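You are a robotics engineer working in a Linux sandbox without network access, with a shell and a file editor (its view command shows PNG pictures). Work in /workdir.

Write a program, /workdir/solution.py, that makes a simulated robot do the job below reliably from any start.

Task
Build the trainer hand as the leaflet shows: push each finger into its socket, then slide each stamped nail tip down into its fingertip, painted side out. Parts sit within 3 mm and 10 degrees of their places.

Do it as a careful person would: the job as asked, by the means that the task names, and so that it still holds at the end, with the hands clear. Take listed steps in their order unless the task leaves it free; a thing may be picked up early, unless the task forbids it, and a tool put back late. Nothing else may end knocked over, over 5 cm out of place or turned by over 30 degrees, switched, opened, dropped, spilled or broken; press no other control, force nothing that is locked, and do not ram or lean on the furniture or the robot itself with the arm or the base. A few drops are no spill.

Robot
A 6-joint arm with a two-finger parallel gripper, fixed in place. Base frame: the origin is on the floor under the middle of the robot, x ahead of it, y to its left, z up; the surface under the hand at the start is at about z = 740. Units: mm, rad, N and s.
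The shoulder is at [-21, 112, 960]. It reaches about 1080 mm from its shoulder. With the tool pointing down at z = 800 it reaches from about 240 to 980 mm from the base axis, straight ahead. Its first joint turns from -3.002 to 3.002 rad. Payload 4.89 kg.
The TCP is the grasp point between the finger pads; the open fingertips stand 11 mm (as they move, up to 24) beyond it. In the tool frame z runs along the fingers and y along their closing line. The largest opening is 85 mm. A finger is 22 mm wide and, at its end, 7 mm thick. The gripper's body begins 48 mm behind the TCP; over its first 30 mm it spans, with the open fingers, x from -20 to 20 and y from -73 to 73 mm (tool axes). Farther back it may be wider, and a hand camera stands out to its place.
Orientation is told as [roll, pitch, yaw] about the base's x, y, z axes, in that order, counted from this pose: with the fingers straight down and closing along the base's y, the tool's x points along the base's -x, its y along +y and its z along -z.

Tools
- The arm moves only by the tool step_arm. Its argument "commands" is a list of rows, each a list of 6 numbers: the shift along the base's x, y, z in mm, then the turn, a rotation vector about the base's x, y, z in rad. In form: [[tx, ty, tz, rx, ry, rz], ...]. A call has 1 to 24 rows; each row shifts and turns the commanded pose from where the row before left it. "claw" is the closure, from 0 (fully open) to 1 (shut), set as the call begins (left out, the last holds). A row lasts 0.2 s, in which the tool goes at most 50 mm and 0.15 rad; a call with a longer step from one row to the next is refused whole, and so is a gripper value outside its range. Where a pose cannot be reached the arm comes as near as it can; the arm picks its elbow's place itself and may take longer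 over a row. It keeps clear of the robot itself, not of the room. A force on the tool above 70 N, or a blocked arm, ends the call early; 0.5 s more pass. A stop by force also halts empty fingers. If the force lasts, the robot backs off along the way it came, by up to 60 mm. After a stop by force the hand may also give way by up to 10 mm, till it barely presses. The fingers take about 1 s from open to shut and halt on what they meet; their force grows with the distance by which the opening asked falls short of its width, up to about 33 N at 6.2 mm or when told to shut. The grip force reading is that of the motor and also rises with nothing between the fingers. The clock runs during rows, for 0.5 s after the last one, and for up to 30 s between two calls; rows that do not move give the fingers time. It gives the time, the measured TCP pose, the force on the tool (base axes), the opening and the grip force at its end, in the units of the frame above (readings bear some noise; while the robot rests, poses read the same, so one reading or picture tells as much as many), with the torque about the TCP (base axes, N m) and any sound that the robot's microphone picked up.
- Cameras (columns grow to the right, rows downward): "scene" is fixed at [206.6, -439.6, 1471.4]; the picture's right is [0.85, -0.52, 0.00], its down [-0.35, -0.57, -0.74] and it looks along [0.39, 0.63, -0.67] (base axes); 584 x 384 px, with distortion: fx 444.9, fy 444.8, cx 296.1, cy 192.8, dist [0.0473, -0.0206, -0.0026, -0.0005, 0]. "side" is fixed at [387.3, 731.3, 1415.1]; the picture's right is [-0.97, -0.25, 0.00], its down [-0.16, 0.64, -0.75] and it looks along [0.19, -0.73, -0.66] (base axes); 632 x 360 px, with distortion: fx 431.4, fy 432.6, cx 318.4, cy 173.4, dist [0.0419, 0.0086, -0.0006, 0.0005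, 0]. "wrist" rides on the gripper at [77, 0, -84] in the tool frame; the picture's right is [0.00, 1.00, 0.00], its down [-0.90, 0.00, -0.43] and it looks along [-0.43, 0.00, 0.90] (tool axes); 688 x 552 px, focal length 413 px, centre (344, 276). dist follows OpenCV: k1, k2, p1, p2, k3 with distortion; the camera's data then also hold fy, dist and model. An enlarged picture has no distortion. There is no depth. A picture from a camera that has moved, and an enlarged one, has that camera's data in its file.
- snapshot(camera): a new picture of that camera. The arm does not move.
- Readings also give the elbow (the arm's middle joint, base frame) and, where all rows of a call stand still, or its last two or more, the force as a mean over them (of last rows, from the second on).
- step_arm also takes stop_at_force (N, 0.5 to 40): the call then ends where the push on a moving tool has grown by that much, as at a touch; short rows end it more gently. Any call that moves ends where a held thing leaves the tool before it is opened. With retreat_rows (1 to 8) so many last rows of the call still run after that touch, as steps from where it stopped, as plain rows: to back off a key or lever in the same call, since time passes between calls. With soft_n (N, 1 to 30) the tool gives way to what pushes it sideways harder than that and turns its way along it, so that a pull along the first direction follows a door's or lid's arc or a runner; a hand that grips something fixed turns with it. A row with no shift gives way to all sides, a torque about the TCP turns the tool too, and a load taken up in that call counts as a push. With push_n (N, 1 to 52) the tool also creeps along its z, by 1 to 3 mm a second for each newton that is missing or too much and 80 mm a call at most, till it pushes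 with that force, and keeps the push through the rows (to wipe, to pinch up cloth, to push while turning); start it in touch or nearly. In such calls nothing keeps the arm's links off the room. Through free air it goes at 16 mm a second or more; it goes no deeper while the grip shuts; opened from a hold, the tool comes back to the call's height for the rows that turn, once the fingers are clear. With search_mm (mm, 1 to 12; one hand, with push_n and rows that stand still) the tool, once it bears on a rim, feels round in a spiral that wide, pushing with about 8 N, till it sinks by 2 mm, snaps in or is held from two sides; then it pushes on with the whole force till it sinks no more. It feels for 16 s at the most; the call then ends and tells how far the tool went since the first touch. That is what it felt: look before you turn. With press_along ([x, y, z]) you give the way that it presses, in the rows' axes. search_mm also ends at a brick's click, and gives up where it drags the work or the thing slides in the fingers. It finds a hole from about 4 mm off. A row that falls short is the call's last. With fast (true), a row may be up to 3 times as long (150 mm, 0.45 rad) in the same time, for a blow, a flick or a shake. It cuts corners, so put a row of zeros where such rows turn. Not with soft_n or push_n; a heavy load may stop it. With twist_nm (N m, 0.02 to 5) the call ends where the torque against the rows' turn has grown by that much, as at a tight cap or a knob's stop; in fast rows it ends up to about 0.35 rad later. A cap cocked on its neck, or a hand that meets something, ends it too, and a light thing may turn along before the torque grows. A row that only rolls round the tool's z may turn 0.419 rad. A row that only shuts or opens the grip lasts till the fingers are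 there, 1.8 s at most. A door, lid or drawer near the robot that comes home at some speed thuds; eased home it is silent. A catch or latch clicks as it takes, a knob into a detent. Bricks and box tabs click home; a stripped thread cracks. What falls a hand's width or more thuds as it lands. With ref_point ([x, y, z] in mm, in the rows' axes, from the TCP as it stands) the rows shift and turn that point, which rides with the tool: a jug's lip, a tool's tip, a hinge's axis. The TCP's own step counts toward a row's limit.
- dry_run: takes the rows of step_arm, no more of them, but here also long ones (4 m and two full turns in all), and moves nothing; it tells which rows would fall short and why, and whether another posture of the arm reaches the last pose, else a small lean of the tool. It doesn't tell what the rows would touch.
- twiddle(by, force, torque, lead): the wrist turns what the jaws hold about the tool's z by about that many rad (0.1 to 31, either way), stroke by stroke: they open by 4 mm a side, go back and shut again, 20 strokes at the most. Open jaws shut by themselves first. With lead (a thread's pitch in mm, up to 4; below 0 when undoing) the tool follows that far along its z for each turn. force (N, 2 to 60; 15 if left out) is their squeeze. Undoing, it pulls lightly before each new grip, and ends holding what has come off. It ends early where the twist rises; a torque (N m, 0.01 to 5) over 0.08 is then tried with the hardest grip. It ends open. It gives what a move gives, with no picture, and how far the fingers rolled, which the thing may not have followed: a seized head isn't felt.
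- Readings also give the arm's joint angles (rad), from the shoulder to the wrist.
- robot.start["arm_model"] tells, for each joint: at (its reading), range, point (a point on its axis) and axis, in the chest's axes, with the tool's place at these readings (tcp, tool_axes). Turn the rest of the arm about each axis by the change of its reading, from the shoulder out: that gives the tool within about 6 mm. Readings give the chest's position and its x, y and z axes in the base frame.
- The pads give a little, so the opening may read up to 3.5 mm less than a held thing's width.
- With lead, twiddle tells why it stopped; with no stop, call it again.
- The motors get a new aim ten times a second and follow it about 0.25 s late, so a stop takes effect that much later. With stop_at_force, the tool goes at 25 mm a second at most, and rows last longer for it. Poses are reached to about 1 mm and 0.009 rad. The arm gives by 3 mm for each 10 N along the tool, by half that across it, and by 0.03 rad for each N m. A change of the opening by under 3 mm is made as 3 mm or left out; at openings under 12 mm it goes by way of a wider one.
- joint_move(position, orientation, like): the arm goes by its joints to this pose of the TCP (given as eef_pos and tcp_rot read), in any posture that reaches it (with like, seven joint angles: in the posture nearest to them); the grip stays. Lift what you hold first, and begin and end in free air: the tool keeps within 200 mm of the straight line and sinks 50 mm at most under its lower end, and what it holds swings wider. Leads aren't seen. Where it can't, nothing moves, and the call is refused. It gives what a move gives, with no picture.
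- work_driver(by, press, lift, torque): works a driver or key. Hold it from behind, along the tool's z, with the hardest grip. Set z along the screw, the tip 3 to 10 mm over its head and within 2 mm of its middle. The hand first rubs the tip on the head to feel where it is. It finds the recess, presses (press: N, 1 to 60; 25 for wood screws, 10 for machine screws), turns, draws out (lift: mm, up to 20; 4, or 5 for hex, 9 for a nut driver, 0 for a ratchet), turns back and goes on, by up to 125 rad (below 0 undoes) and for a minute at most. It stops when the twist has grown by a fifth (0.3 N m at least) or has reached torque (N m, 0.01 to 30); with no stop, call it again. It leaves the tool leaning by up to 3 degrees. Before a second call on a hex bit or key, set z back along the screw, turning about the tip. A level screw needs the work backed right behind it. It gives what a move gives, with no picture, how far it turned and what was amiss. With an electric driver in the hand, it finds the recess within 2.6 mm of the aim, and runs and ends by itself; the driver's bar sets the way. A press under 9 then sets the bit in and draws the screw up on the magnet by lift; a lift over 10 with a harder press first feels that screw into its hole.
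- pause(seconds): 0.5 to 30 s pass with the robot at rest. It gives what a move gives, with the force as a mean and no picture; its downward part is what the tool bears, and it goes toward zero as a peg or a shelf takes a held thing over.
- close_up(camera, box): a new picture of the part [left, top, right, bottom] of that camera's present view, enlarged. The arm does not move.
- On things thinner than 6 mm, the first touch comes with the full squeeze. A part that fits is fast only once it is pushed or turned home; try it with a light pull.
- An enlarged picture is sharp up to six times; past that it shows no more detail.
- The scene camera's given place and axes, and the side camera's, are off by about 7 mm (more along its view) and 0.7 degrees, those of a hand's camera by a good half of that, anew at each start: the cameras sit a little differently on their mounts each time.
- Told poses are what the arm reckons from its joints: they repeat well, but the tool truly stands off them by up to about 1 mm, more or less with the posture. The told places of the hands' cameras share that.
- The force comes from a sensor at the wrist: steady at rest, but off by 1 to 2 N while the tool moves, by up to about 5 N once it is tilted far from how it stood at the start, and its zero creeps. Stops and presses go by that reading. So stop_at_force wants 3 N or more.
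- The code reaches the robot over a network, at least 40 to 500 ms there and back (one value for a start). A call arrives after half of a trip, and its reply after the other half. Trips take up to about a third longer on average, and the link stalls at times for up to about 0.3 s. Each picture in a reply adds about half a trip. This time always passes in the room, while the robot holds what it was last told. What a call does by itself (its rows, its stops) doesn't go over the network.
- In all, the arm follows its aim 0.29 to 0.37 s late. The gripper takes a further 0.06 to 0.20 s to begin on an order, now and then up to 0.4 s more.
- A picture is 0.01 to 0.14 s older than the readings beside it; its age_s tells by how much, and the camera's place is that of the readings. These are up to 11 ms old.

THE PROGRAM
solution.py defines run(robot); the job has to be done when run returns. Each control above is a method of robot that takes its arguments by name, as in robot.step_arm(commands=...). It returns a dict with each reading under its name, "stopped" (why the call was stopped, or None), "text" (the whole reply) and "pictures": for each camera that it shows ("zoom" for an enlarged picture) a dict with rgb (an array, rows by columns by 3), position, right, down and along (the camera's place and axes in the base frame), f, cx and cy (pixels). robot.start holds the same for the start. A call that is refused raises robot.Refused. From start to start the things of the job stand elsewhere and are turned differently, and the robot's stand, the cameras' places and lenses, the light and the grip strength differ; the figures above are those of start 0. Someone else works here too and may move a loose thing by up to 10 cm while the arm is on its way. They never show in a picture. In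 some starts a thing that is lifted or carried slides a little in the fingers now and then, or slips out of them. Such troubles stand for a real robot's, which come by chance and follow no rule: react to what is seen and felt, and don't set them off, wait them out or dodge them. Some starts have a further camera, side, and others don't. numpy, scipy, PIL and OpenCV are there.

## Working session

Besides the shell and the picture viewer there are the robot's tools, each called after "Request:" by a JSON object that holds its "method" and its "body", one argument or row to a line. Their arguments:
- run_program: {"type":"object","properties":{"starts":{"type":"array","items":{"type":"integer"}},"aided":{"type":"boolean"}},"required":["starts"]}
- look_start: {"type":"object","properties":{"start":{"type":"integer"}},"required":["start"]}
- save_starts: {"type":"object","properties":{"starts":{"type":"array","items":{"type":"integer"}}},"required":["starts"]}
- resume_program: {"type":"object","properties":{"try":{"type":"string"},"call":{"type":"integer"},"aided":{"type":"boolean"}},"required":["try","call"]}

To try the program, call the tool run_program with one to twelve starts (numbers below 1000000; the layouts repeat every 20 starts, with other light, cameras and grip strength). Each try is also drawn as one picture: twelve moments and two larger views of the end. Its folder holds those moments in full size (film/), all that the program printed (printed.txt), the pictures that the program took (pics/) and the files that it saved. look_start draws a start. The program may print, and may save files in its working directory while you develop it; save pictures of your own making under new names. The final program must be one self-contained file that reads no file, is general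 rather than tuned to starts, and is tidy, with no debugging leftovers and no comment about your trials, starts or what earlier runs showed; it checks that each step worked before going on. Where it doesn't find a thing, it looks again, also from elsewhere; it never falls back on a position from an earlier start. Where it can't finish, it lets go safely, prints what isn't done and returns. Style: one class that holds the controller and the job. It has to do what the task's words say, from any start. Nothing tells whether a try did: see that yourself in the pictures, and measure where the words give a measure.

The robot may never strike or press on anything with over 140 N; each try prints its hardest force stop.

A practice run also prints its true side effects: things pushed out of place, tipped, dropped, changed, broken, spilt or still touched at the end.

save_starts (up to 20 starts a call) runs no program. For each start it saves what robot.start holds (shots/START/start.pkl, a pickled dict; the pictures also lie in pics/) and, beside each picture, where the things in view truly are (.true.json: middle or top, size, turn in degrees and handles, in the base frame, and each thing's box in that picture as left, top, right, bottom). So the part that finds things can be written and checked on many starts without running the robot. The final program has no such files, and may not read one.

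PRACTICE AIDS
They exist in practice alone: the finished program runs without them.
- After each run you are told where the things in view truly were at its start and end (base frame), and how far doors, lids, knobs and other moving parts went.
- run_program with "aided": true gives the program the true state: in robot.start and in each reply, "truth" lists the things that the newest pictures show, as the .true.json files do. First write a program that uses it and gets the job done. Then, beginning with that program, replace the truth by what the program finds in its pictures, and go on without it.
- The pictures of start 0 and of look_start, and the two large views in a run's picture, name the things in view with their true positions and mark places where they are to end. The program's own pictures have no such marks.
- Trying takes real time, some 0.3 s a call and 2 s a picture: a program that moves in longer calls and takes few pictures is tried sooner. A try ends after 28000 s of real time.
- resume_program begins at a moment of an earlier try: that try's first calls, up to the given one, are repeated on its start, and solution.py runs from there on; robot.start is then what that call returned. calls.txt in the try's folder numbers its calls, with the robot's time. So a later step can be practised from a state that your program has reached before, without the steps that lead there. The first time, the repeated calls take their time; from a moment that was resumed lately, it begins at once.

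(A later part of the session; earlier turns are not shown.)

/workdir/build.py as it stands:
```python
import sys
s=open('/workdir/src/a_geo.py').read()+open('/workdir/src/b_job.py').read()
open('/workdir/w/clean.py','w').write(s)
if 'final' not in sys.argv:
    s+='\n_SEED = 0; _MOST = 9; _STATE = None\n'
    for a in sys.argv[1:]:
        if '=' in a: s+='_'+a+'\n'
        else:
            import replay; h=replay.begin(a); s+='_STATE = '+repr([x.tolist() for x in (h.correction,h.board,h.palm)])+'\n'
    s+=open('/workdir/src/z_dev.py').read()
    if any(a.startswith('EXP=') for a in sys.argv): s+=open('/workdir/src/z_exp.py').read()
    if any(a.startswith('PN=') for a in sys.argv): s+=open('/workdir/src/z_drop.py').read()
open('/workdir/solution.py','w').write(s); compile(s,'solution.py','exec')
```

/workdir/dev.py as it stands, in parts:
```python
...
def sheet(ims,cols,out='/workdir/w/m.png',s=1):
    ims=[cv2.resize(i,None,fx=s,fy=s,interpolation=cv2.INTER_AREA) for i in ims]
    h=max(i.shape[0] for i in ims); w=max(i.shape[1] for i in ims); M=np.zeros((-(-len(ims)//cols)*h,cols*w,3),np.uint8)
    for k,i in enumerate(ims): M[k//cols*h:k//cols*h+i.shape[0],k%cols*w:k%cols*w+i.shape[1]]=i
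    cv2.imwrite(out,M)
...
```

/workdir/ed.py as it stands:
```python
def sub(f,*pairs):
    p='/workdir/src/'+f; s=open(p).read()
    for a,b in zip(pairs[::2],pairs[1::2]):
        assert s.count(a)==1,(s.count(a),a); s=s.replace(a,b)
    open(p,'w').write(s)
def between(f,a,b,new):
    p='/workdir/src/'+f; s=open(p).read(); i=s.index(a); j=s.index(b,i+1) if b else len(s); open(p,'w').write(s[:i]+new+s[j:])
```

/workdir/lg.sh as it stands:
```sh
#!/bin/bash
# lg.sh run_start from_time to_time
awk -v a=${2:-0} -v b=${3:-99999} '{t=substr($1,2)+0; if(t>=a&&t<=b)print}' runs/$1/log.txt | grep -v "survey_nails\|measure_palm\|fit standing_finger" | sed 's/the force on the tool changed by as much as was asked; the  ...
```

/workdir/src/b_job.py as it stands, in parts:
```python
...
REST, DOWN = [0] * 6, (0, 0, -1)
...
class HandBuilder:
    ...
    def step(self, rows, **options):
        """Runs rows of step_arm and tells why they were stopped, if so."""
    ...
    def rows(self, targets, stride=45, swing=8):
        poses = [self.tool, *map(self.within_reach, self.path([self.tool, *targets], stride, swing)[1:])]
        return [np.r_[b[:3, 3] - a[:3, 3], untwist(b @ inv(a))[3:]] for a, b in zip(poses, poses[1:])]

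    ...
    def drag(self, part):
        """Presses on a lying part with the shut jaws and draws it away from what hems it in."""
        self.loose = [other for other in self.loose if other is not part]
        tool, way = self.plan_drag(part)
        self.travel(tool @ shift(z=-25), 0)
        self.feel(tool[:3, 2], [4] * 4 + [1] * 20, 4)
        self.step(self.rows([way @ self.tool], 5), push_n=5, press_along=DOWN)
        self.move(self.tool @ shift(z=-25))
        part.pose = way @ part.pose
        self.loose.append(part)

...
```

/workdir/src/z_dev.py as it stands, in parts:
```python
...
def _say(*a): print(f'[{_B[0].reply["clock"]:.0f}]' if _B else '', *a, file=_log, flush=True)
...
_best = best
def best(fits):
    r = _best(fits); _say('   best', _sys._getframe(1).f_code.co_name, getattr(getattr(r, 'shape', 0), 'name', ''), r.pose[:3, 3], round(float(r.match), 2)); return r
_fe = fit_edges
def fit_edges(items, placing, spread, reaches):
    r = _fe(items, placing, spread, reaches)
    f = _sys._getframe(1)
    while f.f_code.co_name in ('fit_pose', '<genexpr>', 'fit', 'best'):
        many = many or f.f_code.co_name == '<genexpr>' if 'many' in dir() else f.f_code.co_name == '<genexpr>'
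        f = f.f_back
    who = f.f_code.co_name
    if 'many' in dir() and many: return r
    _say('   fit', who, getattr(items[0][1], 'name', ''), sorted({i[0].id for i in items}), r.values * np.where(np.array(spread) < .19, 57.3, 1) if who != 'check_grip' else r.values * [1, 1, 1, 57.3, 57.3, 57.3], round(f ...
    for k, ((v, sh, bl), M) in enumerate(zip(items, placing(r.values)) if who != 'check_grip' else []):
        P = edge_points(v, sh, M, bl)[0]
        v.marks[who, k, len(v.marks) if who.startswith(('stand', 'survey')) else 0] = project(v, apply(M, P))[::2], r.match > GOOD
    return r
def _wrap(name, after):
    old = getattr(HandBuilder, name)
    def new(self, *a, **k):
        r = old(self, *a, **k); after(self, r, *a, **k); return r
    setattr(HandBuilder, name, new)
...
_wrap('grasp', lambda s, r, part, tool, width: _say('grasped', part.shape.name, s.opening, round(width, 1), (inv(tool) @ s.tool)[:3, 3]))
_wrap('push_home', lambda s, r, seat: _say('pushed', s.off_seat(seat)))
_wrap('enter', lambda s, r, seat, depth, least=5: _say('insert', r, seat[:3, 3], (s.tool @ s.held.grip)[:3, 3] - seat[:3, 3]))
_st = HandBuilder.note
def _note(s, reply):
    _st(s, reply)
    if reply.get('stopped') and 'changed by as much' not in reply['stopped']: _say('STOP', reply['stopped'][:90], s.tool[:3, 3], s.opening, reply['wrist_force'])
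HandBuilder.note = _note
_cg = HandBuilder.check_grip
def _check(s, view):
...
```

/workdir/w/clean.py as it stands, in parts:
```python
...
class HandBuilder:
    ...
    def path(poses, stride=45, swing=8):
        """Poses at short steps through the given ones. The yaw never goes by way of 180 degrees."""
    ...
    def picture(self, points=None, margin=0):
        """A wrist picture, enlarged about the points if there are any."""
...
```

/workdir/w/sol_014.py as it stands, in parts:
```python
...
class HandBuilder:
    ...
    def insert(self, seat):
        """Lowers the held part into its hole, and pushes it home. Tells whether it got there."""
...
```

```bash
cd /workdir && ./lg.sh 026_start49 0 700 230 | grep -v "check_hand\|standing_nail\|board_in\|find_palm"; python - <<'EOF'
from dev import *
sheet([cv2.imread(f'/workdir/runs/026_start49/o{k:03d}.jpg') for k in (4,5,6)],3,s=.62)
EOF
```

```text
[595] picture 0 look [ 622.62  -18.64 1153.73]
[597] picture 1 look [ 592.43  -11.8  1028.9 ]
[597]    best fit_in_hole medium finger [645.48  14.92 832.67] 0.68
[597]    best fit_in_hole thumb [645.61  45.15 798.26] 0.62
[597]    best fit_in_hole long finger [645.32 -10.5  832.92] 0.69
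[597]    best fit_in_hole medium finger [645.33 -36.44 833.06] 0.68
[597]    best fit_in_hole little finger [645.05 -62.2  832.73] 0.63
[597]    best fit_in_hole blue swirl nail tip [640.3   15.35 902.16] 0.9
[597]    best fit_in_hole teal penguin nail tip [640.49  45.36 844.79] 0.74
[597]    best fit_in_hole blue swirl nail tip [640.32 -10.8  916.84] 0.87
[597]    best fit_in_hole white snowflake nail tip [640.15 -36.78 903.2 ] 0.8
[597]    best fit_in_hole blue swirl nail tip [640.1  -62.06 889.64] 0.14
[597]    fit fit_in_hole blue swirl nail tip [1] [-0.11 -0.36 -0.26  1.68 -1.    0.47] 0.14 -12
[597]    fit fit_in_hole blue swirl nail tip [1] [ 0.32 -0.6  -0.14  1.47  2.66 -0.07] 0.17 -13
[597]    fit fit_in_hole blue swirl nail tip [1] [ 0.25 -0.98 -0.37  1.3  -0.62 -1.08] 0.18 -12
[597]    fit fit_in_hole blue swirl nail tip [1] [-0.04  0.06 -0.02  0.2   0.69  0.25] 0.14 -15
[597]    fit fit_in_hole blue swirl nail tip [1] [-0.18 -0.59 -1.16  0.68  0.36 -0.24] 0.17 -15
[597]    fit fit_in_hole blue swirl nail tip [1] [-0.03 -0.46 -0.7   0.11  0.03 -0.1 ] 0.11 -22
[597]    fit fit_in_hole blue swirl nail tip [1] [-0.06  0.19 -0.28 -0.02 -0.3  -0.22] 0.08 -28
[597]    fit fit_in_hole blue swirl nail tip [1] [ 0.72  0.1  -0.19  0.2   1.89 -1.04] 0.18 -8
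[597]    fit fit_in_hole blue swirl nail tip [1] [ 0.24 -0.47 -0.02  0.87  2.68 -0.5 ] 0.32 -6
[597]    fit fit_in_hole blue swirl nail tip [1] [-0.99 -0.26 -1.5   0.37 -5.08 -2.53] 0.31 -6
[597]    fit fit_in_hole blue swirl nail tip [1] [ 0.06 -0.42  0.08  0.09 -0.08  0.45] 0.11 -17
[597]    fit fit_in_hole blue swirl nail tip [1] [-0.12  1.43  0.27 -3.59 -1.    0.91] 0.12 -17
[597]    fit fit_in_hole blue swirl nail tip [1] [-0.14  1.08 -0.25 -1.34 -0.14  0.47] 0.07 -26
[597]    fit fit_in_hole blue swirl nail tip [1] [-0.02  0.07 -0.28  0.21  0.11 -0.12] 0.1 -27
[597]    fit fit_in_hole blue swirl nail tip [1] [ 0.27  0.2  -0.11  1.22  1.71  0.54] 0.31 -4
[597]    fit fit_in_hole blue swirl nail tip [1] [ 0.29 -0.    0.17 -1.68  2.3  -2.01] 0.41 -2
[597]    fit fit_in_hole blue swirl nail tip [1] [-0.7  -0.35 -1.14 -2.43 -6.29 -3.16] 0.48 1
[597]    fit fit_in_hole blue swirl nail tip [1] [ 0.    0.15  0.04 -1.31 -0.11 -0.45] 0.09 -17
[597]    fit fit_in_hole blue swirl nail tip [1] [-0.11  0.15 -0.26 -0.03 -0.18 -0.42] 0.08 -21
[597]    fit fit_in_hole blue swirl nail tip [1] [ 0.03  0.27  0.15 -0.92  0.28  0.08] 0.07 -26
[597]    fit fit_in_hole blue swirl nail tip [1] [ 0.03  0.98  0.23 -0.78 -0.05  0.31] 0.1 -28
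[597]    fit fit_in_hole blue swirl nail tip [1] [ 0.21  0.27 -0.15 -0.2   2.25  0.12] 0.13 -9
[597]    fit fit_in_hole blue swirl nail tip [1] [ 0.39  0.66 -0.04 -1.15  1.3   1.  ] 0.27 -7
[597]    fit fit_in_hole blue swirl nail tip [1] [-0.   -0.37  0.05  0.58 -0.03  0.3 ] 0.1 -13
[597]    fit fit_in_hole blue swirl nail tip [1] [-0.02  0.55 -0.16 -1.53  0.3  -0.44] 0.09 -18
[597]    fit fit_in_hole blue swirl nail tip [1] [ 0.06  0.35  0.08 -0.32  0.27  0.18] 0.09 -21
[597]    fit fit_in_hole blue swirl nail tip [1] [-0.14  0.1  -0.79  0.06 -0.22 -0.43] 0.09 -25
[597]    fit fit_in_hole blue swirl nail tip [1] [ 0.17  0.89  0.83 -0.41  0.1   0.48] 0.06 -31
[597]    fit fit_in_hole blue swirl nail tip [1] [-0.98  0.62 -0.21  0.07 -1.13  0.6 ] 0.33 -5
[597]    fit fit_in_hole blue swirl nail tip [1] [-0.51  0.77 -0.83  0.33 -7.07  1.9 ] 0.36 -4
[597]    fit fit_in_hole blue swirl nail tip [1] [-0.26 -0.   -0.37 -0.5   0.23 -1.77] 0.1 -15
[597]    fit fit_in_hole blue swirl nail tip [1] [ 0.11  0.92 -0.42 -0.55  0.22  0.49] 0.1 -19
[597]    fit fit_in_hole blue swirl nail tip [1] [-0.23 -0.32 -0.63  0.28 -0.15 -0.29] 0.08 -23
[597]    fit fit_in_hole blue swirl nail tip [1] [-0.19 -0.31 -0.6   0.27 -0.29 -1.51] 0.1 -26
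[597]    fit fit_in_hole blue swirl nail tip [1] [-0.12 -0.57 -0.26  0.71 -0.36 -0.95] 0.1 -28
[597]    fit fit_in_hole blue swirl nail tip [1] [-0.12 -0.11  0.08 -0.43 -1.14  1.48] 0.24 -11
[597]    fit fit_in_hole blue swirl nail tip [1] [-1.15 -0.7  -0.27  1.29 -5.49  1.01] 0.31 -7
[597]    fit fit_in_hole blue swirl nail tip [1] [-0.02  0.09 -0.17  0.35 -0.13  0.83] 0.14 -18
[597]    fit fit_in_hole blue swirl nail tip [1] [-0.01 -0.06  0.11 -0.23  0.08 -1.4 ] 0.09 -21
[597]    fit fit_in_hole blue swirl nail tip [1] [-0.08  0.21 -0.53 -0.6   0.16 -1.65] 0.08 -24
[597]    fit fit_in_hole blue swirl nail tip [1] [-0.11 -0.44  0.17  0.27 -0.2  -0.35] 0.1 -26
[597]    fit fit_in_hole blue swirl nail tip [1] [ 0.1   0.27  0.37  0.28  0.06 -0.52] 0.08 -29
[597]    fit fit_in_hole blue swirl nail tip [1] [-0.1   0.17 -0.39 -1.4   0.78  2.44] 0.19 -16
[597]    fit fit_in_hole blue swirl nail tip [1] [-1.39 -1.05 -0.06  2.38 -5.28 -0.43] 0.32 -8
[597]    fit fit_in_hole blue swirl nail tip [1] [ 0.24  0.49 -0.29 -0.56  0.74  0.48] 0.12 -20
[597]    fit fit_in_hole blue swirl nail tip [1] [-0.18  0.53 -1.58 -0.72  0.1  -1.27] 0.11 -21
[597]    fit fit_in_hole blue swirl nail tip [1] [ 0.28  0.93 -0.79 -1.05  0.56  1.32] 0.12 -23
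[597]    fit fit_in_hole blue swirl nail tip [1] [ 0.15  0.44 -0.33 -0.77  0.66  0.91] 0.1 -26
[597]    fit fit_in_hole blue swirl nail tip [1] [ 0.04  0.16 -0.07  0.06 -0.38 -0.29] 0.08 -28
[597]    best fit_in_hole blue swirl nail tip [640.1  -62.06 889.64] 0.14
[601] picture 2 look [ 510.79 -213.36  893.5 ]
[601]    best fit_in_hole blue swirl nail tip [ 623.99 -129.56  748.42] 0.07
[601]    fit fit_in_hole blue swirl nail tip [2] [-0.26  0.13 -0.18 -0.14 -0.46  0.83] 0.06 -13
[601]    fit fit_in_hole blue swirl nail tip [2] [ 0.05 -0.46 -0.66  1.24  1.72  0.29] 0.13 -12
[601]    fit fit_in_hole blue swirl nail tip [2] [-0.07  0.31  0.4  -0.62 -0.68  0.86] 0.1 -13
[601]    fit fit_in_hole blue swirl nail tip [2] [ 0.02  0.1   0.44 -0.28 -0.18  0.37] 0.09 -16
[601]    fit fit_in_hole blue swirl nail tip [2] [-0.16  0.3  -0.33  0.38  0.29  0.16] 0.1 -19
[601]    fit fit_in_hole blue swirl nail tip [2] [ 0.01  0.02  1.02 -0.08 -0.1  -0.61] 0.08 -23
[601]    fit fit_in_hole blue swirl nail tip [2] [-0.13  0.27  0.35 -0.87 -1.11  0.6 ] 0.06 -29
[601]    fit fit_in_hole blue swirl nail tip [2] [-0.66  0.76  0.23 -1.02 -3.56 -3.96] 0.36 -3
[601]    fit fit_in_hole blue swirl nail tip [2] [ 0.11 -0.15  0.    0.04  0.13 -0.49] 0.11 -13
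[601]    fit fit_in_hole blue swirl nail tip [2] [-0.   -0.02 -0.07 -0.44 -0.47 -1.04] 0.1 -14
[601]    fit fit_in_hole blue swirl nail tip [2] [-0.08  0.19 -0.09  0.35  0.36 -0.68] 0.09 -18
[601]    fit fit_in_hole blue swirl nail tip [2] [-0.09  0.23 -0.11 -0.12 -0.18  0.33] 0.07 -22
[601]    fit fit_in_hole blue swirl nail tip [2] [-0.14  0.41 -0.21 -0.66 -0.51  0.62] 0.07 -29
[601]    fit fit_in_hole blue swirl nail tip [2] [-0.05  0.19  0.2  -0.11 -0.04  0.05] 0.05 -32
[601]    fit fit_in_hole blue swirl nail tip [2] [-0.88  0.14 -0.4  -0.17 -4.4   0.39] 0.27 -7
[601]    fit fit_in_hole blue swirl nail tip [2] [-0.17 -0.01 -0.33  0.41 -3.52 -0.35] 0.22 -10
[601]    fit fit_in_hole blue swirl nail tip [2] [-0.18  0.27 -0.17 -0.01 -0.03  1.19] 0.09 -16
[601]    fit fit_in_hole blue swirl nail tip [2] [-0.15  0.5   0.01  0.37  0.39  0.72] 0.08 -21
[601]    fit fit_in_hole blue swirl nail tip [2] [-0.21  0.59 -0.37 -0.95 -0.53  0.3 ] 0.06 -27
[601]    fit fit_in_hole blue swirl nail tip [2] [ 0.06  0.04  0.63 -0.7  -0.36 -0.17] 0.06 -30
[601]    fit fit_in_hole blue swirl nail tip [2] [-0.03  0.13 -0.   -0.27 -0.14  0.14] 0.05 -31
[601]    fit fit_in_hole blue swirl nail tip [2] [-0.88 -0.81 -0.71  0.01 -5.04  0.41] 0.44 0
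[601]    fit fit_in_hole blue swirl nail tip [2] [-0.33 -0.03 -0.45  0.15 -3.18  0.18] 0.31 -6
[601]    fit fit_in_hole blue swirl nail tip [2] [-0.09  0.37  0.07 -1.15 -0.69  0.69] 0.07 -20
[601]    fit fit_in_hole blue swirl nail tip [2] [ 0.02 -0.17 -0.06  0.12  0.02 -0.12] 0.07 -23
[601]    fit fit_in_hole blue swirl nail tip [2] [ 0.   -0.05 -0.02 -0.36 -0.17 -0.02] 0.07 -26
[601]    fit fit_in_hole blue swirl nail tip [2] [-0.01  0.03 -0.04 -0.53 -0.18  0.12] 0.06 -29
[601]    fit fit_in_hole blue swirl nail tip [2] [-0.03  0.09 -0.23 -0.19 -0.06  0.16] 0.06 -29
[601]    fit fit_in_hole blue swirl nail tip [2] [-0.88 -0.63 -0.33 -0.99 -4.66 -0.67] 0.52 2
[601]    fit fit_in_hole blue swirl nail tip [2] [-0.27 -0.52 -0.43  1.13 -2.4   2.36] 0.3 -5
[601]    fit fit_in_hole blue swirl nail tip [2] [-0.01  0.4   0.1  -0.46 -0.03  0.23] 0.1 -17
[601]    fit fit_in_hole blue swirl nail tip [2] [-0.19 -0.52 -0.73  0.64 -0.17  0.17] 0.07 -22
[601]    fit fit_in_hole blue swirl nail tip [2] [-0.02  0.26  0.01 -0.39 -0.06  0.08] 0.05 -27
[601]    fit fit_in_hole blue swirl nail tip [2] [-0.01  0.46  0.18 -0.24  0.04  0.1 ] 0.06 -29
[601]    fit fit_in_hole blue swirl nail tip [2] [-0.04  0.38 -0.21 -0.24 -0.01  0.16] 0.05 -30
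[601]    fit fit_in_hole blue swirl nail tip [2] [-0.83 -0.27 -0.16  0.48 -2.33 -0.18] 0.42 -1
[601]    fit fit_in_hole blue swirl nail tip [2] [ 0.04 -0.2   0.07 -0.17 -1.07 -0.1 ] 0.22 -8
[601]    fit fit_in_hole blue swirl nail tip [2] [-0.28 -0.19 -0.54  0.12 -0.23  0.66] 0.14 -14
[601]    fit fit_in_hole blue swirl nail tip [2] [ 0.01 -0.27  0.08  0.28  0.01 -0.09] 0.09 -20
[601]    fit fit_in_hole blue swirl nail tip [2] [ 0.03 -0.33  0.21  0.12 -0.02 -0.16] 0.08 -24
[601]    fit fit_in_hole blue swirl nail tip [2] [-0.09  0.37 -0.76 -0.11 -0.01  0.3 ] 0.07 -27
[601]    fit fit_in_hole blue swirl nail tip [2] [-0.01  0.34 -0.18 -0.12 -0.01  0.02] 0.07 -28
[601]    fit fit_in_hole blue swirl nail tip [2] [-0.41  0.08 -0.16 -0.32 -2.31  0.59] 0.25 -8
[601]    fit fit_in_hole blue swirl nail tip [2] [ 0.28  0.55  0.09 -0.08 -0.09  1.17] 0.16 -12
[601]    fit fit_in_hole blue swirl nail tip [2] [ 0.01  0.47 -0.12 -1.49  0.11 -0.21] 0.15 -14
[601]    fit fit_in_hole blue swirl nail tip [2] [ 0.09  0.21  0.09 -0.1  -0.19  0.51] 0.11 -19
[601]    fit fit_in_hole blue swirl nail tip [2] [ 0.    0.08 -0.09  0.36 -0.05  0.25] 0.08 -24
[601]    fit fit_in_hole blue swirl nail tip [2] [ 0.04  0.51 -0.14 -1.38  0.31  0.3 ] 0.07 -27
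[601]    fit fit_in_hole blue swirl nail tip [2] [-0.03  0.27 -0.99 -0.75  0.13  0.26] 0.08 -27
[601]    best fit_in_hole blue swirl nail tip [ 623.99 -129.56  748.42] 0.07
[601]    best fit_in_hole blue swirl nail tip [ 624.09 -171.5   748.43] 0.07
[601]    fit fit_in_hole blue swirl nail tip [2] [-0.75  0.54 -0.21 -1.07 -3.53 -1.68] 0.13 -17
[601]    fit fit_in_hole blue swirl nail tip [2] [-0.01 -0.04 -0.07  0.14 -0.03  0.5 ] 0.1 -19
[601]    fit fit_in_hole blue swirl nail tip [2] [ 0.01 -0.22 -0.24 -0.69 -0.29  0.04] 0.08 -23
[601]    fit fit_in_hole blue swirl nail tip [2] [-0.08  0.22  0.02  0.41  0.57 -0.  ] 0.07 -26
[601]    fit fit_in_hole blue swirl nail tip [2] [ 0.04  0.07  0.43  0.06  0.2  -0.59] 0.07 -27
[601]    fit fit_in_hole blue swirl nail tip [2] [ 0.12 -0.39  0.04  0.14  0.08  0.07] 0.05 -31
[601]    fit fit_in_hole blue swirl nail tip [2] [-0.03  0.12  0.19 -0.24 -0.12 -0.46] 0.04 -31
[601]    fit fit_in_hole blue swirl nail tip [2] [-0.8   0.33 -0.36 -0.56 -3.18 -4.46] 0.33 -5
[601]    fit fit_in_hole blue swirl nail tip [2] [-0.15 -0.32 -0.58 -0.31 -1.23 -2.04] 0.15 -15
[601]    fit fit_in_hole blue swirl nail tip [2] [ 0.06 -0.03  0.11  1.27  0.27  0.6 ] 0.09 -22
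[601]    fit fit_in_hole blue swirl nail tip [2] [ 0.34 -0.49  0.68  0.49 -0.19 -1.14] 0.11 -23
[601]    fit fit_in_hole blue swirl nail tip [2] [ 0.14 -0.23  0.44  0.74  0.42 -0.5 ] 0.05 -29
[601]    fit fit_in_hole blue swirl nail tip [2] [ 0.04 -0.11  0.16  0.06  0.05 -0.17] 0.05 -29
[601]    fit fit_in_hole blue swirl nail tip [2] [ 0.09 -0.38 -0.02  0.19  0.1  -0.39] 0.05 -32
[601]    fit fit_in_hole blue swirl nail tip [2] [-0.87  0.11 -0.36 -0.21 -4.51 -0.05] 0.27 -6
[601]    fit fit_in_hole blue swirl nail tip [2] [-0.04  0.25  0.05 -0.53 -3.07 -0.45] 0.19 -12
[601]    fit fit_in_hole blue swirl nail tip [2] [ 0.25 -0.44  0.29  0.79  0.19 -0.97] 0.09 -19
[601]    fit fit_in_hole blue swirl nail tip [2] [ 0.11 -0.21  0.22  0.88  0.19 -0.49] 0.08 -23
[601]    fit fit_in_hole blue swirl nail tip [2] [ 0.05 -0.12  0.22 -0.3  -0.14 -0.18] 0.07 -27
[601]    fit fit_in_hole blue swirl nail tip [2] [0.01 0.   0.12 0.29 0.02 0.03] 0.05 -30
[601]    fit fit_in_hole blue swirl nail tip [2] [-0.01  0.13  0.19  0.09 -0.01  0.08] 0.04 -31
[601]    fit fit_in_hole blue swirl nail tip [2] [-0.95 -0.73 -0.51 -0.97 -4.95  0.03] 0.54 3
[601]    fit fit_in_hole blue swirl nail tip [2] [ 0.15 -0.26  0.04  0.19 -4.31 -0.1 ] 0.35 -4
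[601]    fit fit_in_hole blue swirl nail tip [2] [-0.04 -0.   -0.07  0.07 -0.01 -0.45] 0.08 -18
[601]    fit fit_in_hole blue swirl nail tip [2] [ 0.   -0.05  0.   -0.06 -0.13 -0.2 ] 0.08 -21
[601]    fit fit_in_hole blue swirl nail tip [2] [ 0.07 -0.1   0.3   0.09 -0.03 -0.21] 0.06 -26
[601]    fit fit_in_hole blue swirl nail tip [2] [-0.03  0.35 -0.1  -0.24 -0.25  0.01] 0.06 -29
[601]    fit fit_in_hole blue swirl nail tip [2] [-0.02  0.41 -0.05 -0.43 -0.11  0.13] 0.05 -31
[601]    fit fit_in_hole blue swirl nail tip [2] [-0.64 -0.69 -0.17  2.34 -4.55 -1.28] 0.51 2
[601]    fit fit_in_hole blue swirl nail tip [2] [-0.15 -0.34 -0.21  0.91 -2.55  1.08] 0.27 -6
[601]    fit fit_in_hole blue swirl nail tip [2] [ 0.1   0.81  0.21 -0.57  0.1   0.93] 0.07 -18
[601]    fit fit_in_hole blue swirl nail tip [2] [ 0.19  0.05  0.62 -0.02  0.05 -0.13] 0.06 -23
[601]    fit fit_in_hole blue swirl nail tip [2] [ 0.11  0.12  0.59  0.01 -0.08 -0.28] 0.06 -26
[601]    fit fit_in_hole blue swirl nail tip [2] [-0.04  0.56 -0.35 -0.74 -0.08  0.23] 0.06 -28
[601]    fit fit_in_hole blue swirl nail tip [2] [-0.05  0.54 -0.69 -0.7   0.06  0.23] 0.07 -28
[601]    fit fit_in_hole blue swirl nail tip [2] [-0.81  0.24 -0.4  -0.8  -3.35  2.37] 0.43 -1
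[601]    fit fit_in_hole blue swirl nail tip [2] [-0.21  0.18 -0.32 -0.08 -0.56  0.77] 0.18 -10
[601]    fit fit_in_hole blue swirl nail tip [2] [-0.11 -0.19 -0.17 -0.44 -0.06 -0.17] 0.09 -17
[601]    fit fit_in_hole blue swirl nail tip [2] [-0.01 -0.28  0.11  0.45 -0.14 -0.32] 0.07 -21
[601]    fit fit_in_hole blue swirl nail tip [2] [-0.03 -0.33  0.05 -0.08  0.14 -0.22] 0.06 -25
[601]    fit fit_in_hole blue swirl nail tip [2] [-0.03  0.72 -0.87 -0.84 -0.16  0.42] 0.07 -27
[601]    fit fit_in_hole blue swirl nail tip [2] [-0.03  0.51 -1.17 -0.6   0.06  0.2 ] 0.08 -28
[601]    fit fit_in_hole blue swirl nail tip [2] [-0.51  0.16 -0.37  0.13 -3.94  1.87] 0.21 -11
[601]    fit fit_in_hole blue swirl nail tip [2] [ 0.19  0.03  0.24 -0.33 -0.68 -0.23] 0.15 -13
[601]    fit fit_in_hole blue swirl nail tip [2] [-0.19  0.01 -0.46  0.36 -0.13  0.41] 0.06 -20
[601]    fit fit_in_hole blue swirl nail tip [2] [ 0.03  0.14 -0.04  0.16 -0.04  0.51] 0.07 -23
[601]    fit fit_in_hole blue swirl nail tip [2] [-0.02 -0.03 -0.06  0.05 -0.04 -0.02] 0.05 -27
< truncated lines 163-1583 >
...3.79 -213.92  748.44] 0.07
[681]    fit fit_in_hole blue swirl nail tip [14] [-0.38  0.18 -0.19 -0.68 -2.95 -1.19] 0.14 -15
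[681]    fit fit_in_hole blue swirl nail tip [14] [ 0.04 -0.44 -0.38  0.57  0.05 -0.78] 0.13 -16
[681]    fit fit_in_hole blue swirl nail tip [14] [-0.19 -0.04 -0.56  0.54  0.05  0.32] 0.08 -21
[681]    fit fit_in_hole blue swirl nail tip [14] [ 0.04 -0.15  0.02 -0.31 -0.19  0.18] 0.07 -25
[681]    fit fit_in_hole blue swirl nail tip [14] [-0.08  0.13 -0.29 -0.2  -0.16  0.19] 0.06 -28
[681]    fit fit_in_hole blue swirl nail tip [14] [ 0.04 -0.53 -1.    0.03  0.02 -0.65] 0.07 -27
[681]    fit fit_in_hole blue swirl nail tip [14] [ 0.05 -0.37 -0.96 -0.06 -0.1   0.17] 0.07 -28
[681]    fit fit_in_hole blue swirl nail tip [14] [-0.42  0.51  0.   -0.94 -2.88 -4.74] 0.39 -2
[681]    fit fit_in_hole blue swirl nail tip [14] [-0.06  0.05 -0.07 -0.28 -0.95 -0.44] 0.14 -14
[681]    fit fit_in_hole blue swirl nail tip [14] [-0.09 -0.08 -0.23 -0.46 -0.3   0.41] 0.09 -19
[681]    fit fit_in_hole blue swirl nail tip [14] [ 0.05 -0.51 -0.24  0.47  0.15 -0.26] 0.05 -24
[681]    fit fit_in_hole blue swirl nail tip [14] [-0.1   0.34 -0.17 -0.65 -0.32  0.35] 0.05 -27
[681]    fit fit_in_hole blue swirl nail tip [14] [ 0.06 -0.65 -0.44  1.09  0.32 -0.27] 0.06 -28
[681]    fit fit_in_hole blue swirl nail tip [14] [ 0.   -0.29 -0.88 -0.15 -0.08 -0.19] 0.07 -28
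[681]    fit fit_in_hole blue swirl nail tip [14] [-0.55 -0.06 -0.32 -0.09 -5.36 -7.63] 0.6 6
[681]    fit fit_in_hole blue swirl nail tip [14] [ 0.01  0.47  0.11 -0.59 -2.73 -0.11] 0.25 -8
[681]    fit fit_in_hole blue swirl nail tip [14] [ 0.22  0.08  0.56 -0.32 -0.02  0.68] 0.07 -18
[681]    fit fit_in_hole blue swirl nail tip [14] [-0.01  0.29  0.08 -0.62 -0.14  0.04] 0.05 -23
[681]    fit fit_in_hole blue swirl nail tip [14] [-0.03  0.38  0.05 -0.28 -0.03  0.1 ] 0.04 -28
[681]    fit fit_in_hole blue swirl nail tip [14] [ 0.01 -0.58 -0.32  0.03 -0.02 -0.16] 0.05 -29
[681]    fit fit_in_hole blue swirl nail tip [14] [ 0.02 -0.47 -0.25  0.59  0.08 -0.16] 0.05 -31
[681]    fit fit_in_hole blue swirl nail tip [14] [-0.53  0.09 -0.41 -0.09 -5.92  0.09] 0.71 7
[681]    fit fit_in_hole blue swirl nail tip [14] [-0.33  0.07 -0.43 -0.06 -2.76 -0.21] 0.31 -5
[681]    fit fit_in_hole blue swirl nail tip [14] [ 0.01 -0.66  0.02  0.68  0.01 -0.43] 0.06 -18
[681]    fit fit_in_hole blue swirl nail tip [14] [-0.02 -0.62 -0.08  0.36  0.08 -0.36] 0.06 -23
[681]    fit fit_in_hole blue swirl nail tip [14] [-0.    0.05 -0.02 -0.04 -0.01  0.01] 0.02 -29
[681]    fit fit_in_hole blue swirl nail tip [14] [-0.07 -0.31 -0.53  0.14 -0.06 -0.1 ] 0.04 -30
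[681]    fit fit_in_hole blue swirl nail tip [14] [ 0.   -0.18  0.    0.08 -0.01 -0.05] 0.04 -32
[681]    fit fit_in_hole blue swirl nail tip [14] [-0.64 -0.14 -0.31 -0.35 -5.22  7.26] 0.56 4
[681]    fit fit_in_hole blue swirl nail tip [14] [ 0.05  0.22 -0.07  0.56 -2.68  1.41] 0.25 -8
[681]    fit fit_in_hole blue swirl nail tip [14] [-0.15 -0.25 -0.29  0.14 -0.16 -0.47] 0.08 -18
[681]    fit fit_in_hole blue swirl nail tip [14] [-0.   -0.4   0.15  0.56 -0.16 -0.06] 0.06 -23
[681]    fit fit_in_hole blue swirl nail tip [14] [-0.08  0.13 -0.45  0.15 -0.11 -0.1 ] 0.05 -27
[681]    fit fit_in_hole blue swirl nail tip [14] [-0.03 -0.18 -0.16  0.09 -0.01 -0.13] 0.05 -29
[681]    fit fit_in_hole blue swirl nail tip [14] [ 0.01  1.04 -1.   -0.66  0.06  0.28] 0.06 -29
[681]    fit fit_in_hole blue swirl nail tip [14] [-0.55 -0.5  -0.09  1.26 -2.83  3.94] 0.38 -3
[681]    fit fit_in_hole blue swirl nail tip [14] [ 0.11 -0.12  0.2  -0.2  -1.19 -0.26] 0.11 -15
[681]    fit fit_in_hole blue swirl nail tip [14] [ 0.07  0.35 -0.09 -0.27  0.17  0.89] 0.08 -19
[681]    fit fit_in_hole blue swirl nail tip [14] [ 0.04  0.21 -0.05 -0.    0.03  0.4 ] 0.07 -23
[681]    fit fit_in_hole blue swirl nail tip [14] [-0.01  0.04 -0.07 -0.68  0.25 -0.21] 0.06 -27
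[681]    fit fit_in_hole blue swirl nail tip [14] [ 0.02 -0.05  0.21  0.5  -0.14  0.06] 0.05 -30
[681]    fit fit_in_hole blue swirl nail tip [14] [ 0.01  0.04  0.05  0.16 -0.05  0.02] 0.03 -31
[681]    fit fit_in_hole blue swirl nail tip [14] [-0.5  -0.25 -0.19  0.62 -2.53  0.86] 0.12 -15
[681]    fit fit_in_hole blue swirl nail tip [14] [-0.09  0.14 -0.24  0.47  0.88 -0.06] 0.11 -17
[681]    fit fit_in_hole blue swirl nail tip [14] [ 0.1   0.04  0.23  0.26 -0.18 -0.06] 0.06 -22
[681]    fit fit_in_hole blue swirl nail tip [14] [ 0.17  0.46  0.16 -1.66  1.03  0.03] 0.07 -25
[681]    fit fit_in_hole blue swirl nail tip [14] [ 0.1   0.29  0.13 -1.19  0.69  0.52] 0.07 -27
[681]    fit fit_in_hole blue swirl nail tip [14] [-0.04  0.11 -0.63 -0.84  0.36 -0.3 ] 0.06 -29
[681]    fit fit_in_hole blue swirl nail tip [14] [-0.04 -0.07 -0.51  0.2  -0.19 -0.5 ] 0.05 -30
[681]    best fit_in_hole blue swirl nail tip [ 623.79 -213.92  748.44] 0.07
[681]    best fit_in_hole blue swirl nail tip [ 623.87 -255.73  748.45] 0.06
[681]    fit fit_in_hole blue swirl nail tip [14] [-0.23  0.42  0.1  -0.86 -4.22 -1.03] 0.19 -11
[681]    fit fit_in_hole blue swirl nail tip [14] [-0.09 -0.13 -0.18 -0.51  0.86  0.25] 0.13 -14
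[681]    fit fit_in_hole blue swirl nail tip [14] [-0.15  0.22 -0.27 -0.01 -0.47 -0.58] 0.08 -19
[681]    fit fit_in_hole blue swirl nail tip [14] [0.1  0.07 0.43 0.66 0.33 0.09] 0.08 -23
[681]    fit fit_in_hole blue swirl nail tip [14] [-0.17 -0.03 -0.96 -1.1  -0.63 -0.01] 0.08 -24
[681]    fit fit_in_hole blue swirl nail tip [14] [-0.25  0.39 -1.65 -0.43 -0.38  0.38] 0.09 -24
[681]    fit fit_in_hole blue swirl nail tip [14] [-0.03 -0.01 -0.82  0.31  0.13 -0.17] 0.08 -27
[681]    fit fit_in_hole blue swirl nail tip [14] [-0.35  0.01 -0.23  1.6  -3.72 -2.01] 0.41 -1
[681]    fit fit_in_hole blue swirl nail tip [14] [-0.08 -0.09 -0.16  0.07 -0.66 -0.92] 0.18 -11
[681]    fit fit_in_hole blue swirl nail tip [14] [-0.07  0.28 -0.04 -1.11 -0.23 -0.02] 0.1 -16
[681]    fit fit_in_hole blue swirl nail tip [14] [-0.06  0.45  0.   -0.66 -0.2   0.26] 0.06 -23
[681]    fit fit_in_hole blue swirl nail tip [14] [-0.06  0.6   0.04 -0.17 -0.05  0.35] 0.05 -26
[681]    fit fit_in_hole blue swirl nail tip [14] [-0.02 -0.24 -0.45  0.37  0.08 -0.34] 0.06 -28
[681]    fit fit_in_hole blue swirl nail tip [14] [-0.02 -0.06 -0.68  0.57  0.07 -0.03] 0.06 -29
[681]    fit fit_in_hole blue swirl nail tip [14] [-0.4   0.62 -0.21  1.5  -5.53 -6.84] 0.69 7
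[681]    fit fit_in_hole blue swirl nail tip [14] [-0.15  0.65 -0.15 -1.55 -2.11 -1.85] 0.28 -6
[681]    fit fit_in_hole blue swirl nail tip [14] [0.25 0.01 0.54 0.04 0.08 0.64] 0.05 -19
[681]    fit fit_in_hole blue swirl nail tip [14] [ 0.05  0.82  0.23 -0.45  0.04  0.35] 0.06 -22
[681]    fit fit_in_hole blue swirl nail tip [14] [-0.01  0.78  0.04 -0.48 -0.01  0.16] 0.03 -27
[681]    fit fit_in_hole blue swirl nail tip [14] [-0.01 -0.27 -0.14  0.09  0.   -0.07] 0.04 -29
[681]    fit fit_in_hole blue swirl nail tip [14] [ 0.01 -0.28  0.04  0.21  0.03 -0.13] 0.05 -30
[681]    fit fit_in_hole blue swirl nail tip [14] [-0.59 -0.15 -0.17  1.44 -5.1   0.19] 0.47 1
[681]    fit fit_in_hole blue swirl nail tip [14] [-0.35 -0.02 -0.47 -0.59 -2.73 -0.16] 0.28 -6
[681]    fit fit_in_hole blue swirl nail tip [14] [-0.11 -0.31 -0.15  0.3  -0.12 -0.39] 0.05 -19
[681]    fit fit_in_hole blue swirl nail tip [14] [-0.14 -0.18 -0.4   0.16 -0.13 -0.19] 0.07 -22
[681]    fit fit_in_hole blue swirl nail tip [14] [-0.03 -0.3  -0.04  0.19  0.01 -0.13] 0.06 -26
[681]    fit fit_in_hole blue swirl nail tip [14] [-0.09 -0.02 -0.69 -0.15 -0.05 -0.26] 0.05 -29
[681]    fit fit_in_hole blue swirl nail tip [14] [-0.03 -0.08 -0.32 -0.01  0.01 -0.06] 0.04 -30
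[681]    fit fit_in_hole blue swirl nail tip [14] [-0.54  0.08 -0.3   0.09 -4.43  0.22] 0.26 -6
[681]    fit fit_in_hole blue swirl nail tip [14] [ 0.05 -0.29  0.19  0.6  -2.77  0.13] 0.19 -12
[681]    fit fit_in_hole blue swirl nail tip [14] [0.1  0.04 0.32 2.18 0.13 0.36] 0.1 -18
[681]    fit fit_in_hole blue swirl nail tip [14] [-0.01  0.12 -0.12 -0.15 -0.01 -0.11] 0.06 -24
[681]    fit fit_in_hole blue swirl nail tip [14] [ 0.01 -0.04  0.06 -0.13  0.06  0.07] 0.05 -28
[681]    fit fit_in_hole blue swirl nail tip [14] [-0.03 -0.05 -0.15 -0.33  0.13 -0.13] 0.05 -30
[681]    fit fit_in_hole blue swirl nail tip [14] [-0.    0.03 -0.29  0.15  0.03  0.12] 0.05 -31
[681]    fit fit_in_hole blue swirl nail tip [14] [-0.44 -0.2  -0.22  0.61 -3.27  4.2 ] 0.29 -7
[681]    fit fit_in_hole blue swirl nail tip [14] [ 0.14 -0.05  0.27 -0.23 -0.02 -0.05] 0.12 -16
[681]    fit fit_in_hole blue swirl nail tip [14] [-0.02  0.65 -0.84 -1.86 -1.11  0.24] 0.14 -17
[681]    fit fit_in_hole blue swirl nail tip [14] [ 0.07  0.41 -0.14 -1.06  1.05  0.52] 0.11 -22
[681]    fit fit_in_hole blue swirl nail tip [14] [-0.07 -0.31  0.03  0.93 -0.44  0.31] 0.09 -25
[681]    fit fit_in_hole blue swirl nail tip [14] [ 0.04  0.07  0.17  0.5  -0.22  0.23] 0.06 -29
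[681]    fit fit_in_hole blue swirl nail tip [14] [ 0.01  0.13 -0.44 -0.42  0.14 -0.03] 0.05 -31
[681]    fit fit_in_hole blue swirl nail tip [14] [-0.36 -0.47  0.12  1.12 -3.27  1.92] 0.11 -18
[681]    fit fit_in_hole blue swirl nail tip [14] [ 0.43  0.15  0.92 -1.94  5.65  1.52] 0.2 -15
[681]    fit fit_in_hole blue swirl nail tip [14] [-0.03  0.74 -1.41 -2.83 -1.1  -1.18] 0.18 -16
[681]    fit fit_in_hole blue swirl nail tip [14] [-0.18 -0.   -1.13  0.28 -2.02  0.5 ] 0.11 -22
[681]    fit fit_in_hole blue swirl nail tip [14] [ 0.06  0.35 -0.43 -3.06  1.97 -0.09] 0.1 -26
[681]    fit fit_in_hole blue swirl nail tip [14] [ 0.06  0.21 -0.01 -0.18  0.09 -0.05] 0.09 -27
[681]    fit fit_in_hole blue swirl nail tip [14] [-0.22 -0.71 -0.47  2.87 -2.05 -0.87] 0.09 -27
[681]    best fit_in_hole blue swirl nail tip [ 623.87 -255.73  748.45] 0.06
[681]    best fit_in_hole blue swirl nail tip [ 623.96 -297.68  748.44] 0.14
[681]    fit fit_in_hole blue swirl nail tip [14] [-0.42  0.03 -0.13 -0.2  -1.43 -0.76] 0.22 -9
[681]    fit fit_in_hole blue swirl nail tip [14] [ 0.32 -0.65  0.15  2.32  1.84  0.04] 0.37 -4
[681]    fit fit_in_hole blue swirl nail tip [14] [-0.13 -0.32 -0.6   0.98 -3.3  -0.29] 0.29 -6
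[681]    fit fit_in_hole blue swirl nail tip [14] [-0.31 -0.38 -1.22 -0.35 -2.85  1.05] 0.28 -9
[681]    fit fit_in_hole blue swirl nail tip [14] [ 0.02  0.16  0.44 -1.49 -0.52  1.22] 0.19 -17
[681]    fit fit_in_hole blue swirl nail tip [14] [-0.11  1.08 -0.25 -2.4  -0.51 -0.54] 0.16 -19
[681]    fit fit_in_hole blue swirl nail tip [14] [ 0.11 -1.28 -0.47  3.56  0.79 -0.64] 0.11 -22
[681]    fit fit_in_hole blue swirl nail tip [14] [-0.38 -0.01 -0.12  0.78 -2.72  1.77] 0.45 0
[681]    fit fit_in_hole blue swirl nail tip [14] [-0.4   0.65 -0.39  1.05 -3.14 -0.53] 0.42 -1
[681]    fit fit_in_hole blue swirl nail tip [14] [ 0.08 -0.64  0.06  2.33 -0.47  0.46] 0.14 -10
[681]    fit fit_in_hole blue swirl nail tip [14] [-0.11 -0.6  -0.45  1.8  -0.09 -0.43] 0.1 -15
[681]    fit fit_in_hole blue swirl nail tip [14] [ 0.   -0.5  -0.13  2.19 -0.03 -0.05] 0.12 -18
[681]    fit fit_in_hole blue swirl nail tip [14] [ 0.07 -0.59  0.34  2.    0.13  0.08] 0.09 -22
[681]    fit fit_in_hole blue swirl nail tip [14] [-0.02 -0.8  -0.75  2.27  0.17 -0.24] 0.1 -22
[681]    fit fit_in_hole blue swirl nail tip [14] [-0.48  0.21 -0.16 -0.26 -4.76  1.01] 0.41 1
[681]    fit fit_in_hole blue swirl nail tip [14] [-0.34 -0.   -0.44 -0.73 -3.95  0.38] 0.31 -3
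[681]    fit fit_in_hole blue swirl nail tip [14] [-0.02  1.06 -0.22 -1.96  0.29 -0.06] 0.16 -11
[681]    fit fit_in_hole blue swirl nail tip [14] [-0.13 -0.18 -0.36 -0.24  0.08 -0.48] 0.1 -13
[681]    fit fit_in_hole blue swirl nail tip [14] [-0.   -0.29  0.02  0.88 -0.   -0.07] 0.1 -17
[681]    fit fit_in_hole blue swirl nail tip [14] [ 0.04 -0.35  0.36  1.54 -0.1   0.11] 0.1 -19
[681]    fit fit_in_hole blue swirl nail tip [14] [ 0.03 -0.38  0.62  0.44 -0.03 -0.06] 0.08 -22
[681]    fit fit_in_hole blue swirl nail tip [14] [-0.56  0.15 -0.29 -0.1  -4.96 -0.08] 0.52 4
[681]    fit fit_in_hole blue swirl nail tip [14] [-0.04 -0.07 -0.02  0.67 -0.97  0.09] 0.19 -7
[681]    fit fit_in_hole blue swirl nail tip [14] [-0.08 -0.01 -0.15 -0.49  0.23 -0.97] 0.15 -8
[681]    fit fit_in_hole blue swirl nail tip [14] [-0.04 -0.19 -0.02  0.18 -0.07 -0.09] 0.1 -11
[681]    fit fit_in_hole blue swirl nail tip [14] [-0.04 -0.04 -0.14 -0.15  0.02 -0.2 ] 0.09 -14
[681]    fit fit_in_hole blue swirl nail tip [14] [-0.02  0.02 -0.17 -0.04  0.01 -0.13] 0.08 -17
[681]    fit fit_in_hole blue swirl nail tip [14] [-0.   -0.03 -0.   -0.02  0.01  0.03] 0.07 -20
[681]    fit fit_in_hole blue swirl nail tip [14] [-0.56 -0.08 -0.27  0.11 -4.06 -0.11] 0.35 1
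[681]    fit fit_in_hole blue swirl nail tip [14] [-0.3  -0.48 -0.07  1.35 -1.97  0.96] 0.2 -3
[681]    fit fit_in_hole blue swirl nail tip [14] [-0.14 -0.38 -0.03  1.14 -0.98  0.39] 0.17 -4
[681]    fit fit_in_hole blue swirl nail tip [14] [ 0.03 -0.28  0.38  0.13  0.03  0.26] 0.12 -8
[681]    fit fit_in_hole blue swirl nail tip [14] [-0.03 -0.18  0.08  0.01  0.02  0.04] 0.08 -12
[681]    fit fit_in_hole blue swirl nail tip [14] [ 0.01 -0.06  0.14  0.26 -0.13  0.33] 0.09 -15
[681]    fit fit_in_hole blue swirl nail tip [14] [ 0.01  0.08 -0.17  0.1  -0.    0.21] 0.08 -17
[681]    fit fit_in_hole blue swirl nail tip [14] [-0.43 -0.15 -0.23  0.3  -1.27 -0.08] 0.32 -3
[681]    fit fit_in_hole blue swirl nail tip [14] [ 0.65  0.89  0.23 -2.97  3.4  -2.14] 0.23 -4
[681]    fit fit_in_hole blue swirl nail tip [14] [-0.02 -0.2   0.2   0.61 -0.54  0.05] 0.15 -4
[681]    fit fit_in_hole blue swirl nail tip [14] [-0.08 -0.31  0.16  0.72 -0.54  0.16] 0.19 -4
[681]    fit fit_in_hole blue swirl nail tip [14] [-0.18 -0.55 -0.1   1.3  -0.97  0.48] 0.11 -6
[681]    fit fit_in_hole blue swirl nail tip [14] [ 0.03  0.08  0.13 -0.13  0.11 -0.1 ] 0.08 -12
[681]    fit fit_in_hole blue swirl nail tip [14] [-0.13 -0.44 -0.47  0.73 -0.51  0.31] 0.09 -14
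[681]    fit fit_in_hole blue swirl nail tip [14] [ 0.09  0.23 -0.19 -0.3   0.19 -1.62] 0.21 -2
[681]    fit fit_in_hole blue swirl nail tip [14] [-0.2   0.05 -0.58 -0.52  0.54  0.38] 0.3 0
[681]    fit fit_in_hole blue swirl nail tip [14] [-0.32 -0.67  0.06  1.22 -1.41  0.93] 0.24 -1
[681]    fit fit_in_hole blue swirl nail tip [14] [ 0.2   0.59 -0.32 -1.04  0.92  0.07] 0.24 -3
[681]    fit fit_in_hole blue swirl nail tip [14] [-0.06 -0.25  0.39 -0.04  0.12  0.12] 0.18 -5
[681]    fit fit_in_hole blue swirl nail tip [14] [-0.22 -0.62  0.04  1.32 -1.07  0.57] 0.17 -6
[681]    fit fit_in_hole blue swirl nail tip [14] [-0.13 -0.37  0.03  0.51 -0.41  0.35] 0.08 -11
[681]    best fit_in_hole blue swirl nail tip [ 623.96 -297.68  748.44] 0.14
[690] picture 15 look [ 697.36 -293.31  893.39]
[693] picture 16 look [ 641.34 -378.75  883.93]
[693]    best lying_part blue swirl nail tip [ 630.73 -295.78  766.99] 0.66
[693]    fit lying_part blue swirl nail tip [15, 16] [-0.07 -0.01 -0.02  0.01  0.25] 0.66 29
[693] survey [645.27 -18.95 748.44] 0.1 [645.54 -23.69 748.54] -0.2 [('blue s', [-2.0, -270.0, 11.0], 29, -29, -0.9)] missing []
```

View /workdir/w/m.png

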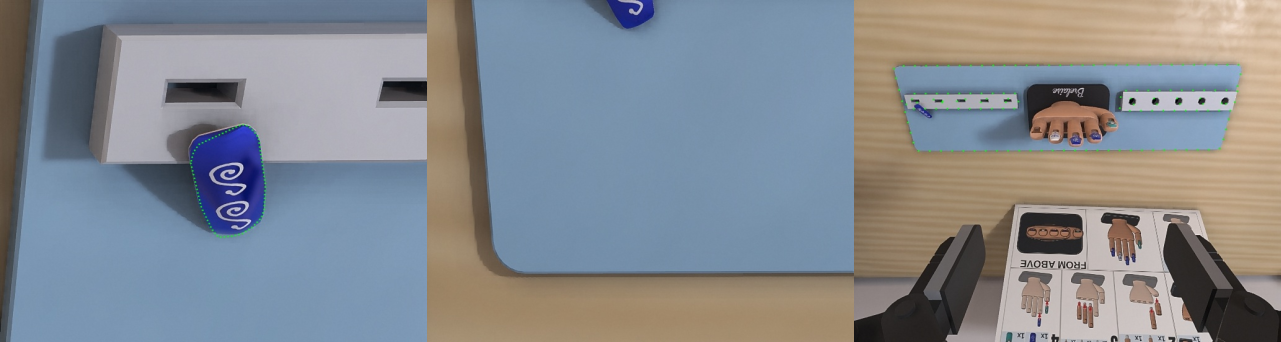

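```bash
cd /workdir && python - <<'EOF'
import sys; sys.path.insert(0,'/workdir')
from ed import *
sub('z_dev.py',"    if 'many' in dir() and many: return r\n","    if 'many' in dir() and many or who == 'fit_in_hole': return r\n",
"r = _best(fits); _say(","r = _best(fits)\n    if r.match > .3 and _sys._getframe(1).f_code.co_name not in ('standing_finger', 'find_palm'): _say(","round(float(r.match), 2)); return r","round(float(r.match), 2))\n    return r",
"_wrap('push_home'","_wrap('plan_drag', lambda s, r, part: _say('drag', r[0][:3, 3], r[0][:3, 2], r[0][:3, 1], r[1][:3, 3]))\n_wrap('push_home'",
"    _st(s, reply)\n","    _st(s, reply)\n    if 'push' in str(reply.get('text'))[:300] or _sys._getframe(2).f_code.co_name == 'drag': _say('   text', s.tool[:3, 3], reply.get('wrist_force'), str(reply.get('text'))[:200].replace('\\n', ' '))\n")
EOF
cat > lg.sh <<'EOF'
#!/bin/bash
# lg.sh run_start from_time to_time width lines
awk -v a=${2:-0} -v b=${3:-99999} '{t=substr($1,2)+0; if(t>=a&&t<=b)print}' runs/$1/log.txt | grep -v "survey_nails\|measure_palm\|standing_finger\|fit_in_hole\|board_in\|find_palm\|check_hand\|standing_nail\|picture.*look\|fit check_grip" | sed 's/the force on the tool changed by as much as was asked; the commanded pose now lies on the row.s line, as far along as the tool got/F/' | cut -c1-${4:-200} | head -${5:-40}
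EOF
./lg.sh 026_start49 600 720; sed -n 323,345p runs/026_start49/calls.txt | head -0; head -24 runs/026_start49/calls.txt | tail -14; tail -n +324 runs/026_start49/calls.txt | head -20 | tail -9
```

```text
[613]    best lying_part blue swirl nail tip [ 630.73 -295.77  766.81] 0.65
[613]    fit lying_part blue swirl nail tip [3, 4] [-0.03 -0.   -0.04  0.01  0.  ] 0.65 28
[613] survey [645.54 -18.59 748.44] 0.1 [645.29 -23.55 748.66] -0.3 [('blue s', [-2.0, -270.0, 10.0], 29, -29, -0.9)] missing []
[624]    feel 4 stopped in row 11: F [ 653.42 -283.98  784.04] [0.4, 0.0, 1.8] 0.0 foot 
[629] !! Setback: the blue swirl nail tip is not where it was put
[653]    best lying_part blue swirl nail tip [ 630.63 -295.58  766.59] 0.65
[653]    fit lying_part blue swirl nail tip [9, 10] [-0.12 -0.03 -0.   -0.08  0.45] 0.64 27
[653] survey [645.43 -18.79 748.44] 0.1 [645.43 -23.66 748.55] -0.3 [('blue s', [-2.0, -270.0, 10.0], 28, -30, -0.9)] missing []
[664]    feel 4 stopped in row 10: F [ 653.53 -283.71  783.85] [0.2, 1.1, 2.1] 0.0 foot 
[669] !! Setback: the blue swirl nail tip is not where it was put
[693]    best lying_part blue swirl nail tip [ 630.73 -295.78  766.99] 0.66
[693]    fit lying_part blue swirl nail tip [15, 16] [-0.07 -0.01 -0.02  0.01  0.25] 0.66 29
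[693] survey [645.27 -18.95 748.44] 0.1 [645.54 -23.69 748.54] -0.2 [('blue s', [-2.0, -270.0, 11.0], 29, -29, -0.9)] missing []
[704]    feel 4 stopped in row 11: F [ 654.01 -284.07  783.64] [1.0, 0.7, 1.7] 0.0 foot 
[709] !! Setback: the blue swirl nail tip is not where it was put
11 21.7 s step_arm
12 21.8 s close_up
13 23.8 s step_arm
14 24.6 s step_arm
15 24.7 s close_up
16 28.3 s step_arm
17 28.4 s close_up
18 31.9 s step_arm
19 31.9 s close_up
20 33.9 s step_arm
21 34.0 s close_up
22 38.7 s step_arm
23 38.8 s close_up
24 40.7 s step_arm
335 614.8 s dry_run
336 616.5 s step_arm
337 620.8 s step_arm
338 623.5 s step_arm
339 625.8 s step_arm
340 627.0 s step_arm
341 629.1 s step_arm
342 629.1 s close_up
343 631.4 s step_arm
```

```bash
cd /workdir && python - <<'EOF'
import sys; sys.path.insert(0,'/workdir')
from ed import *
sub('b_job.py',"self.step(self.rows([way @ self.tool], 5), push_n=5, press_along=DOWN)","self.step([REST] * 5 + self.rows([way @ self.tool], 1), push_n=6, press_along=DOWN)")
EOF
python build.py 025_start49 SEED=9
```

```text
(no output)
```

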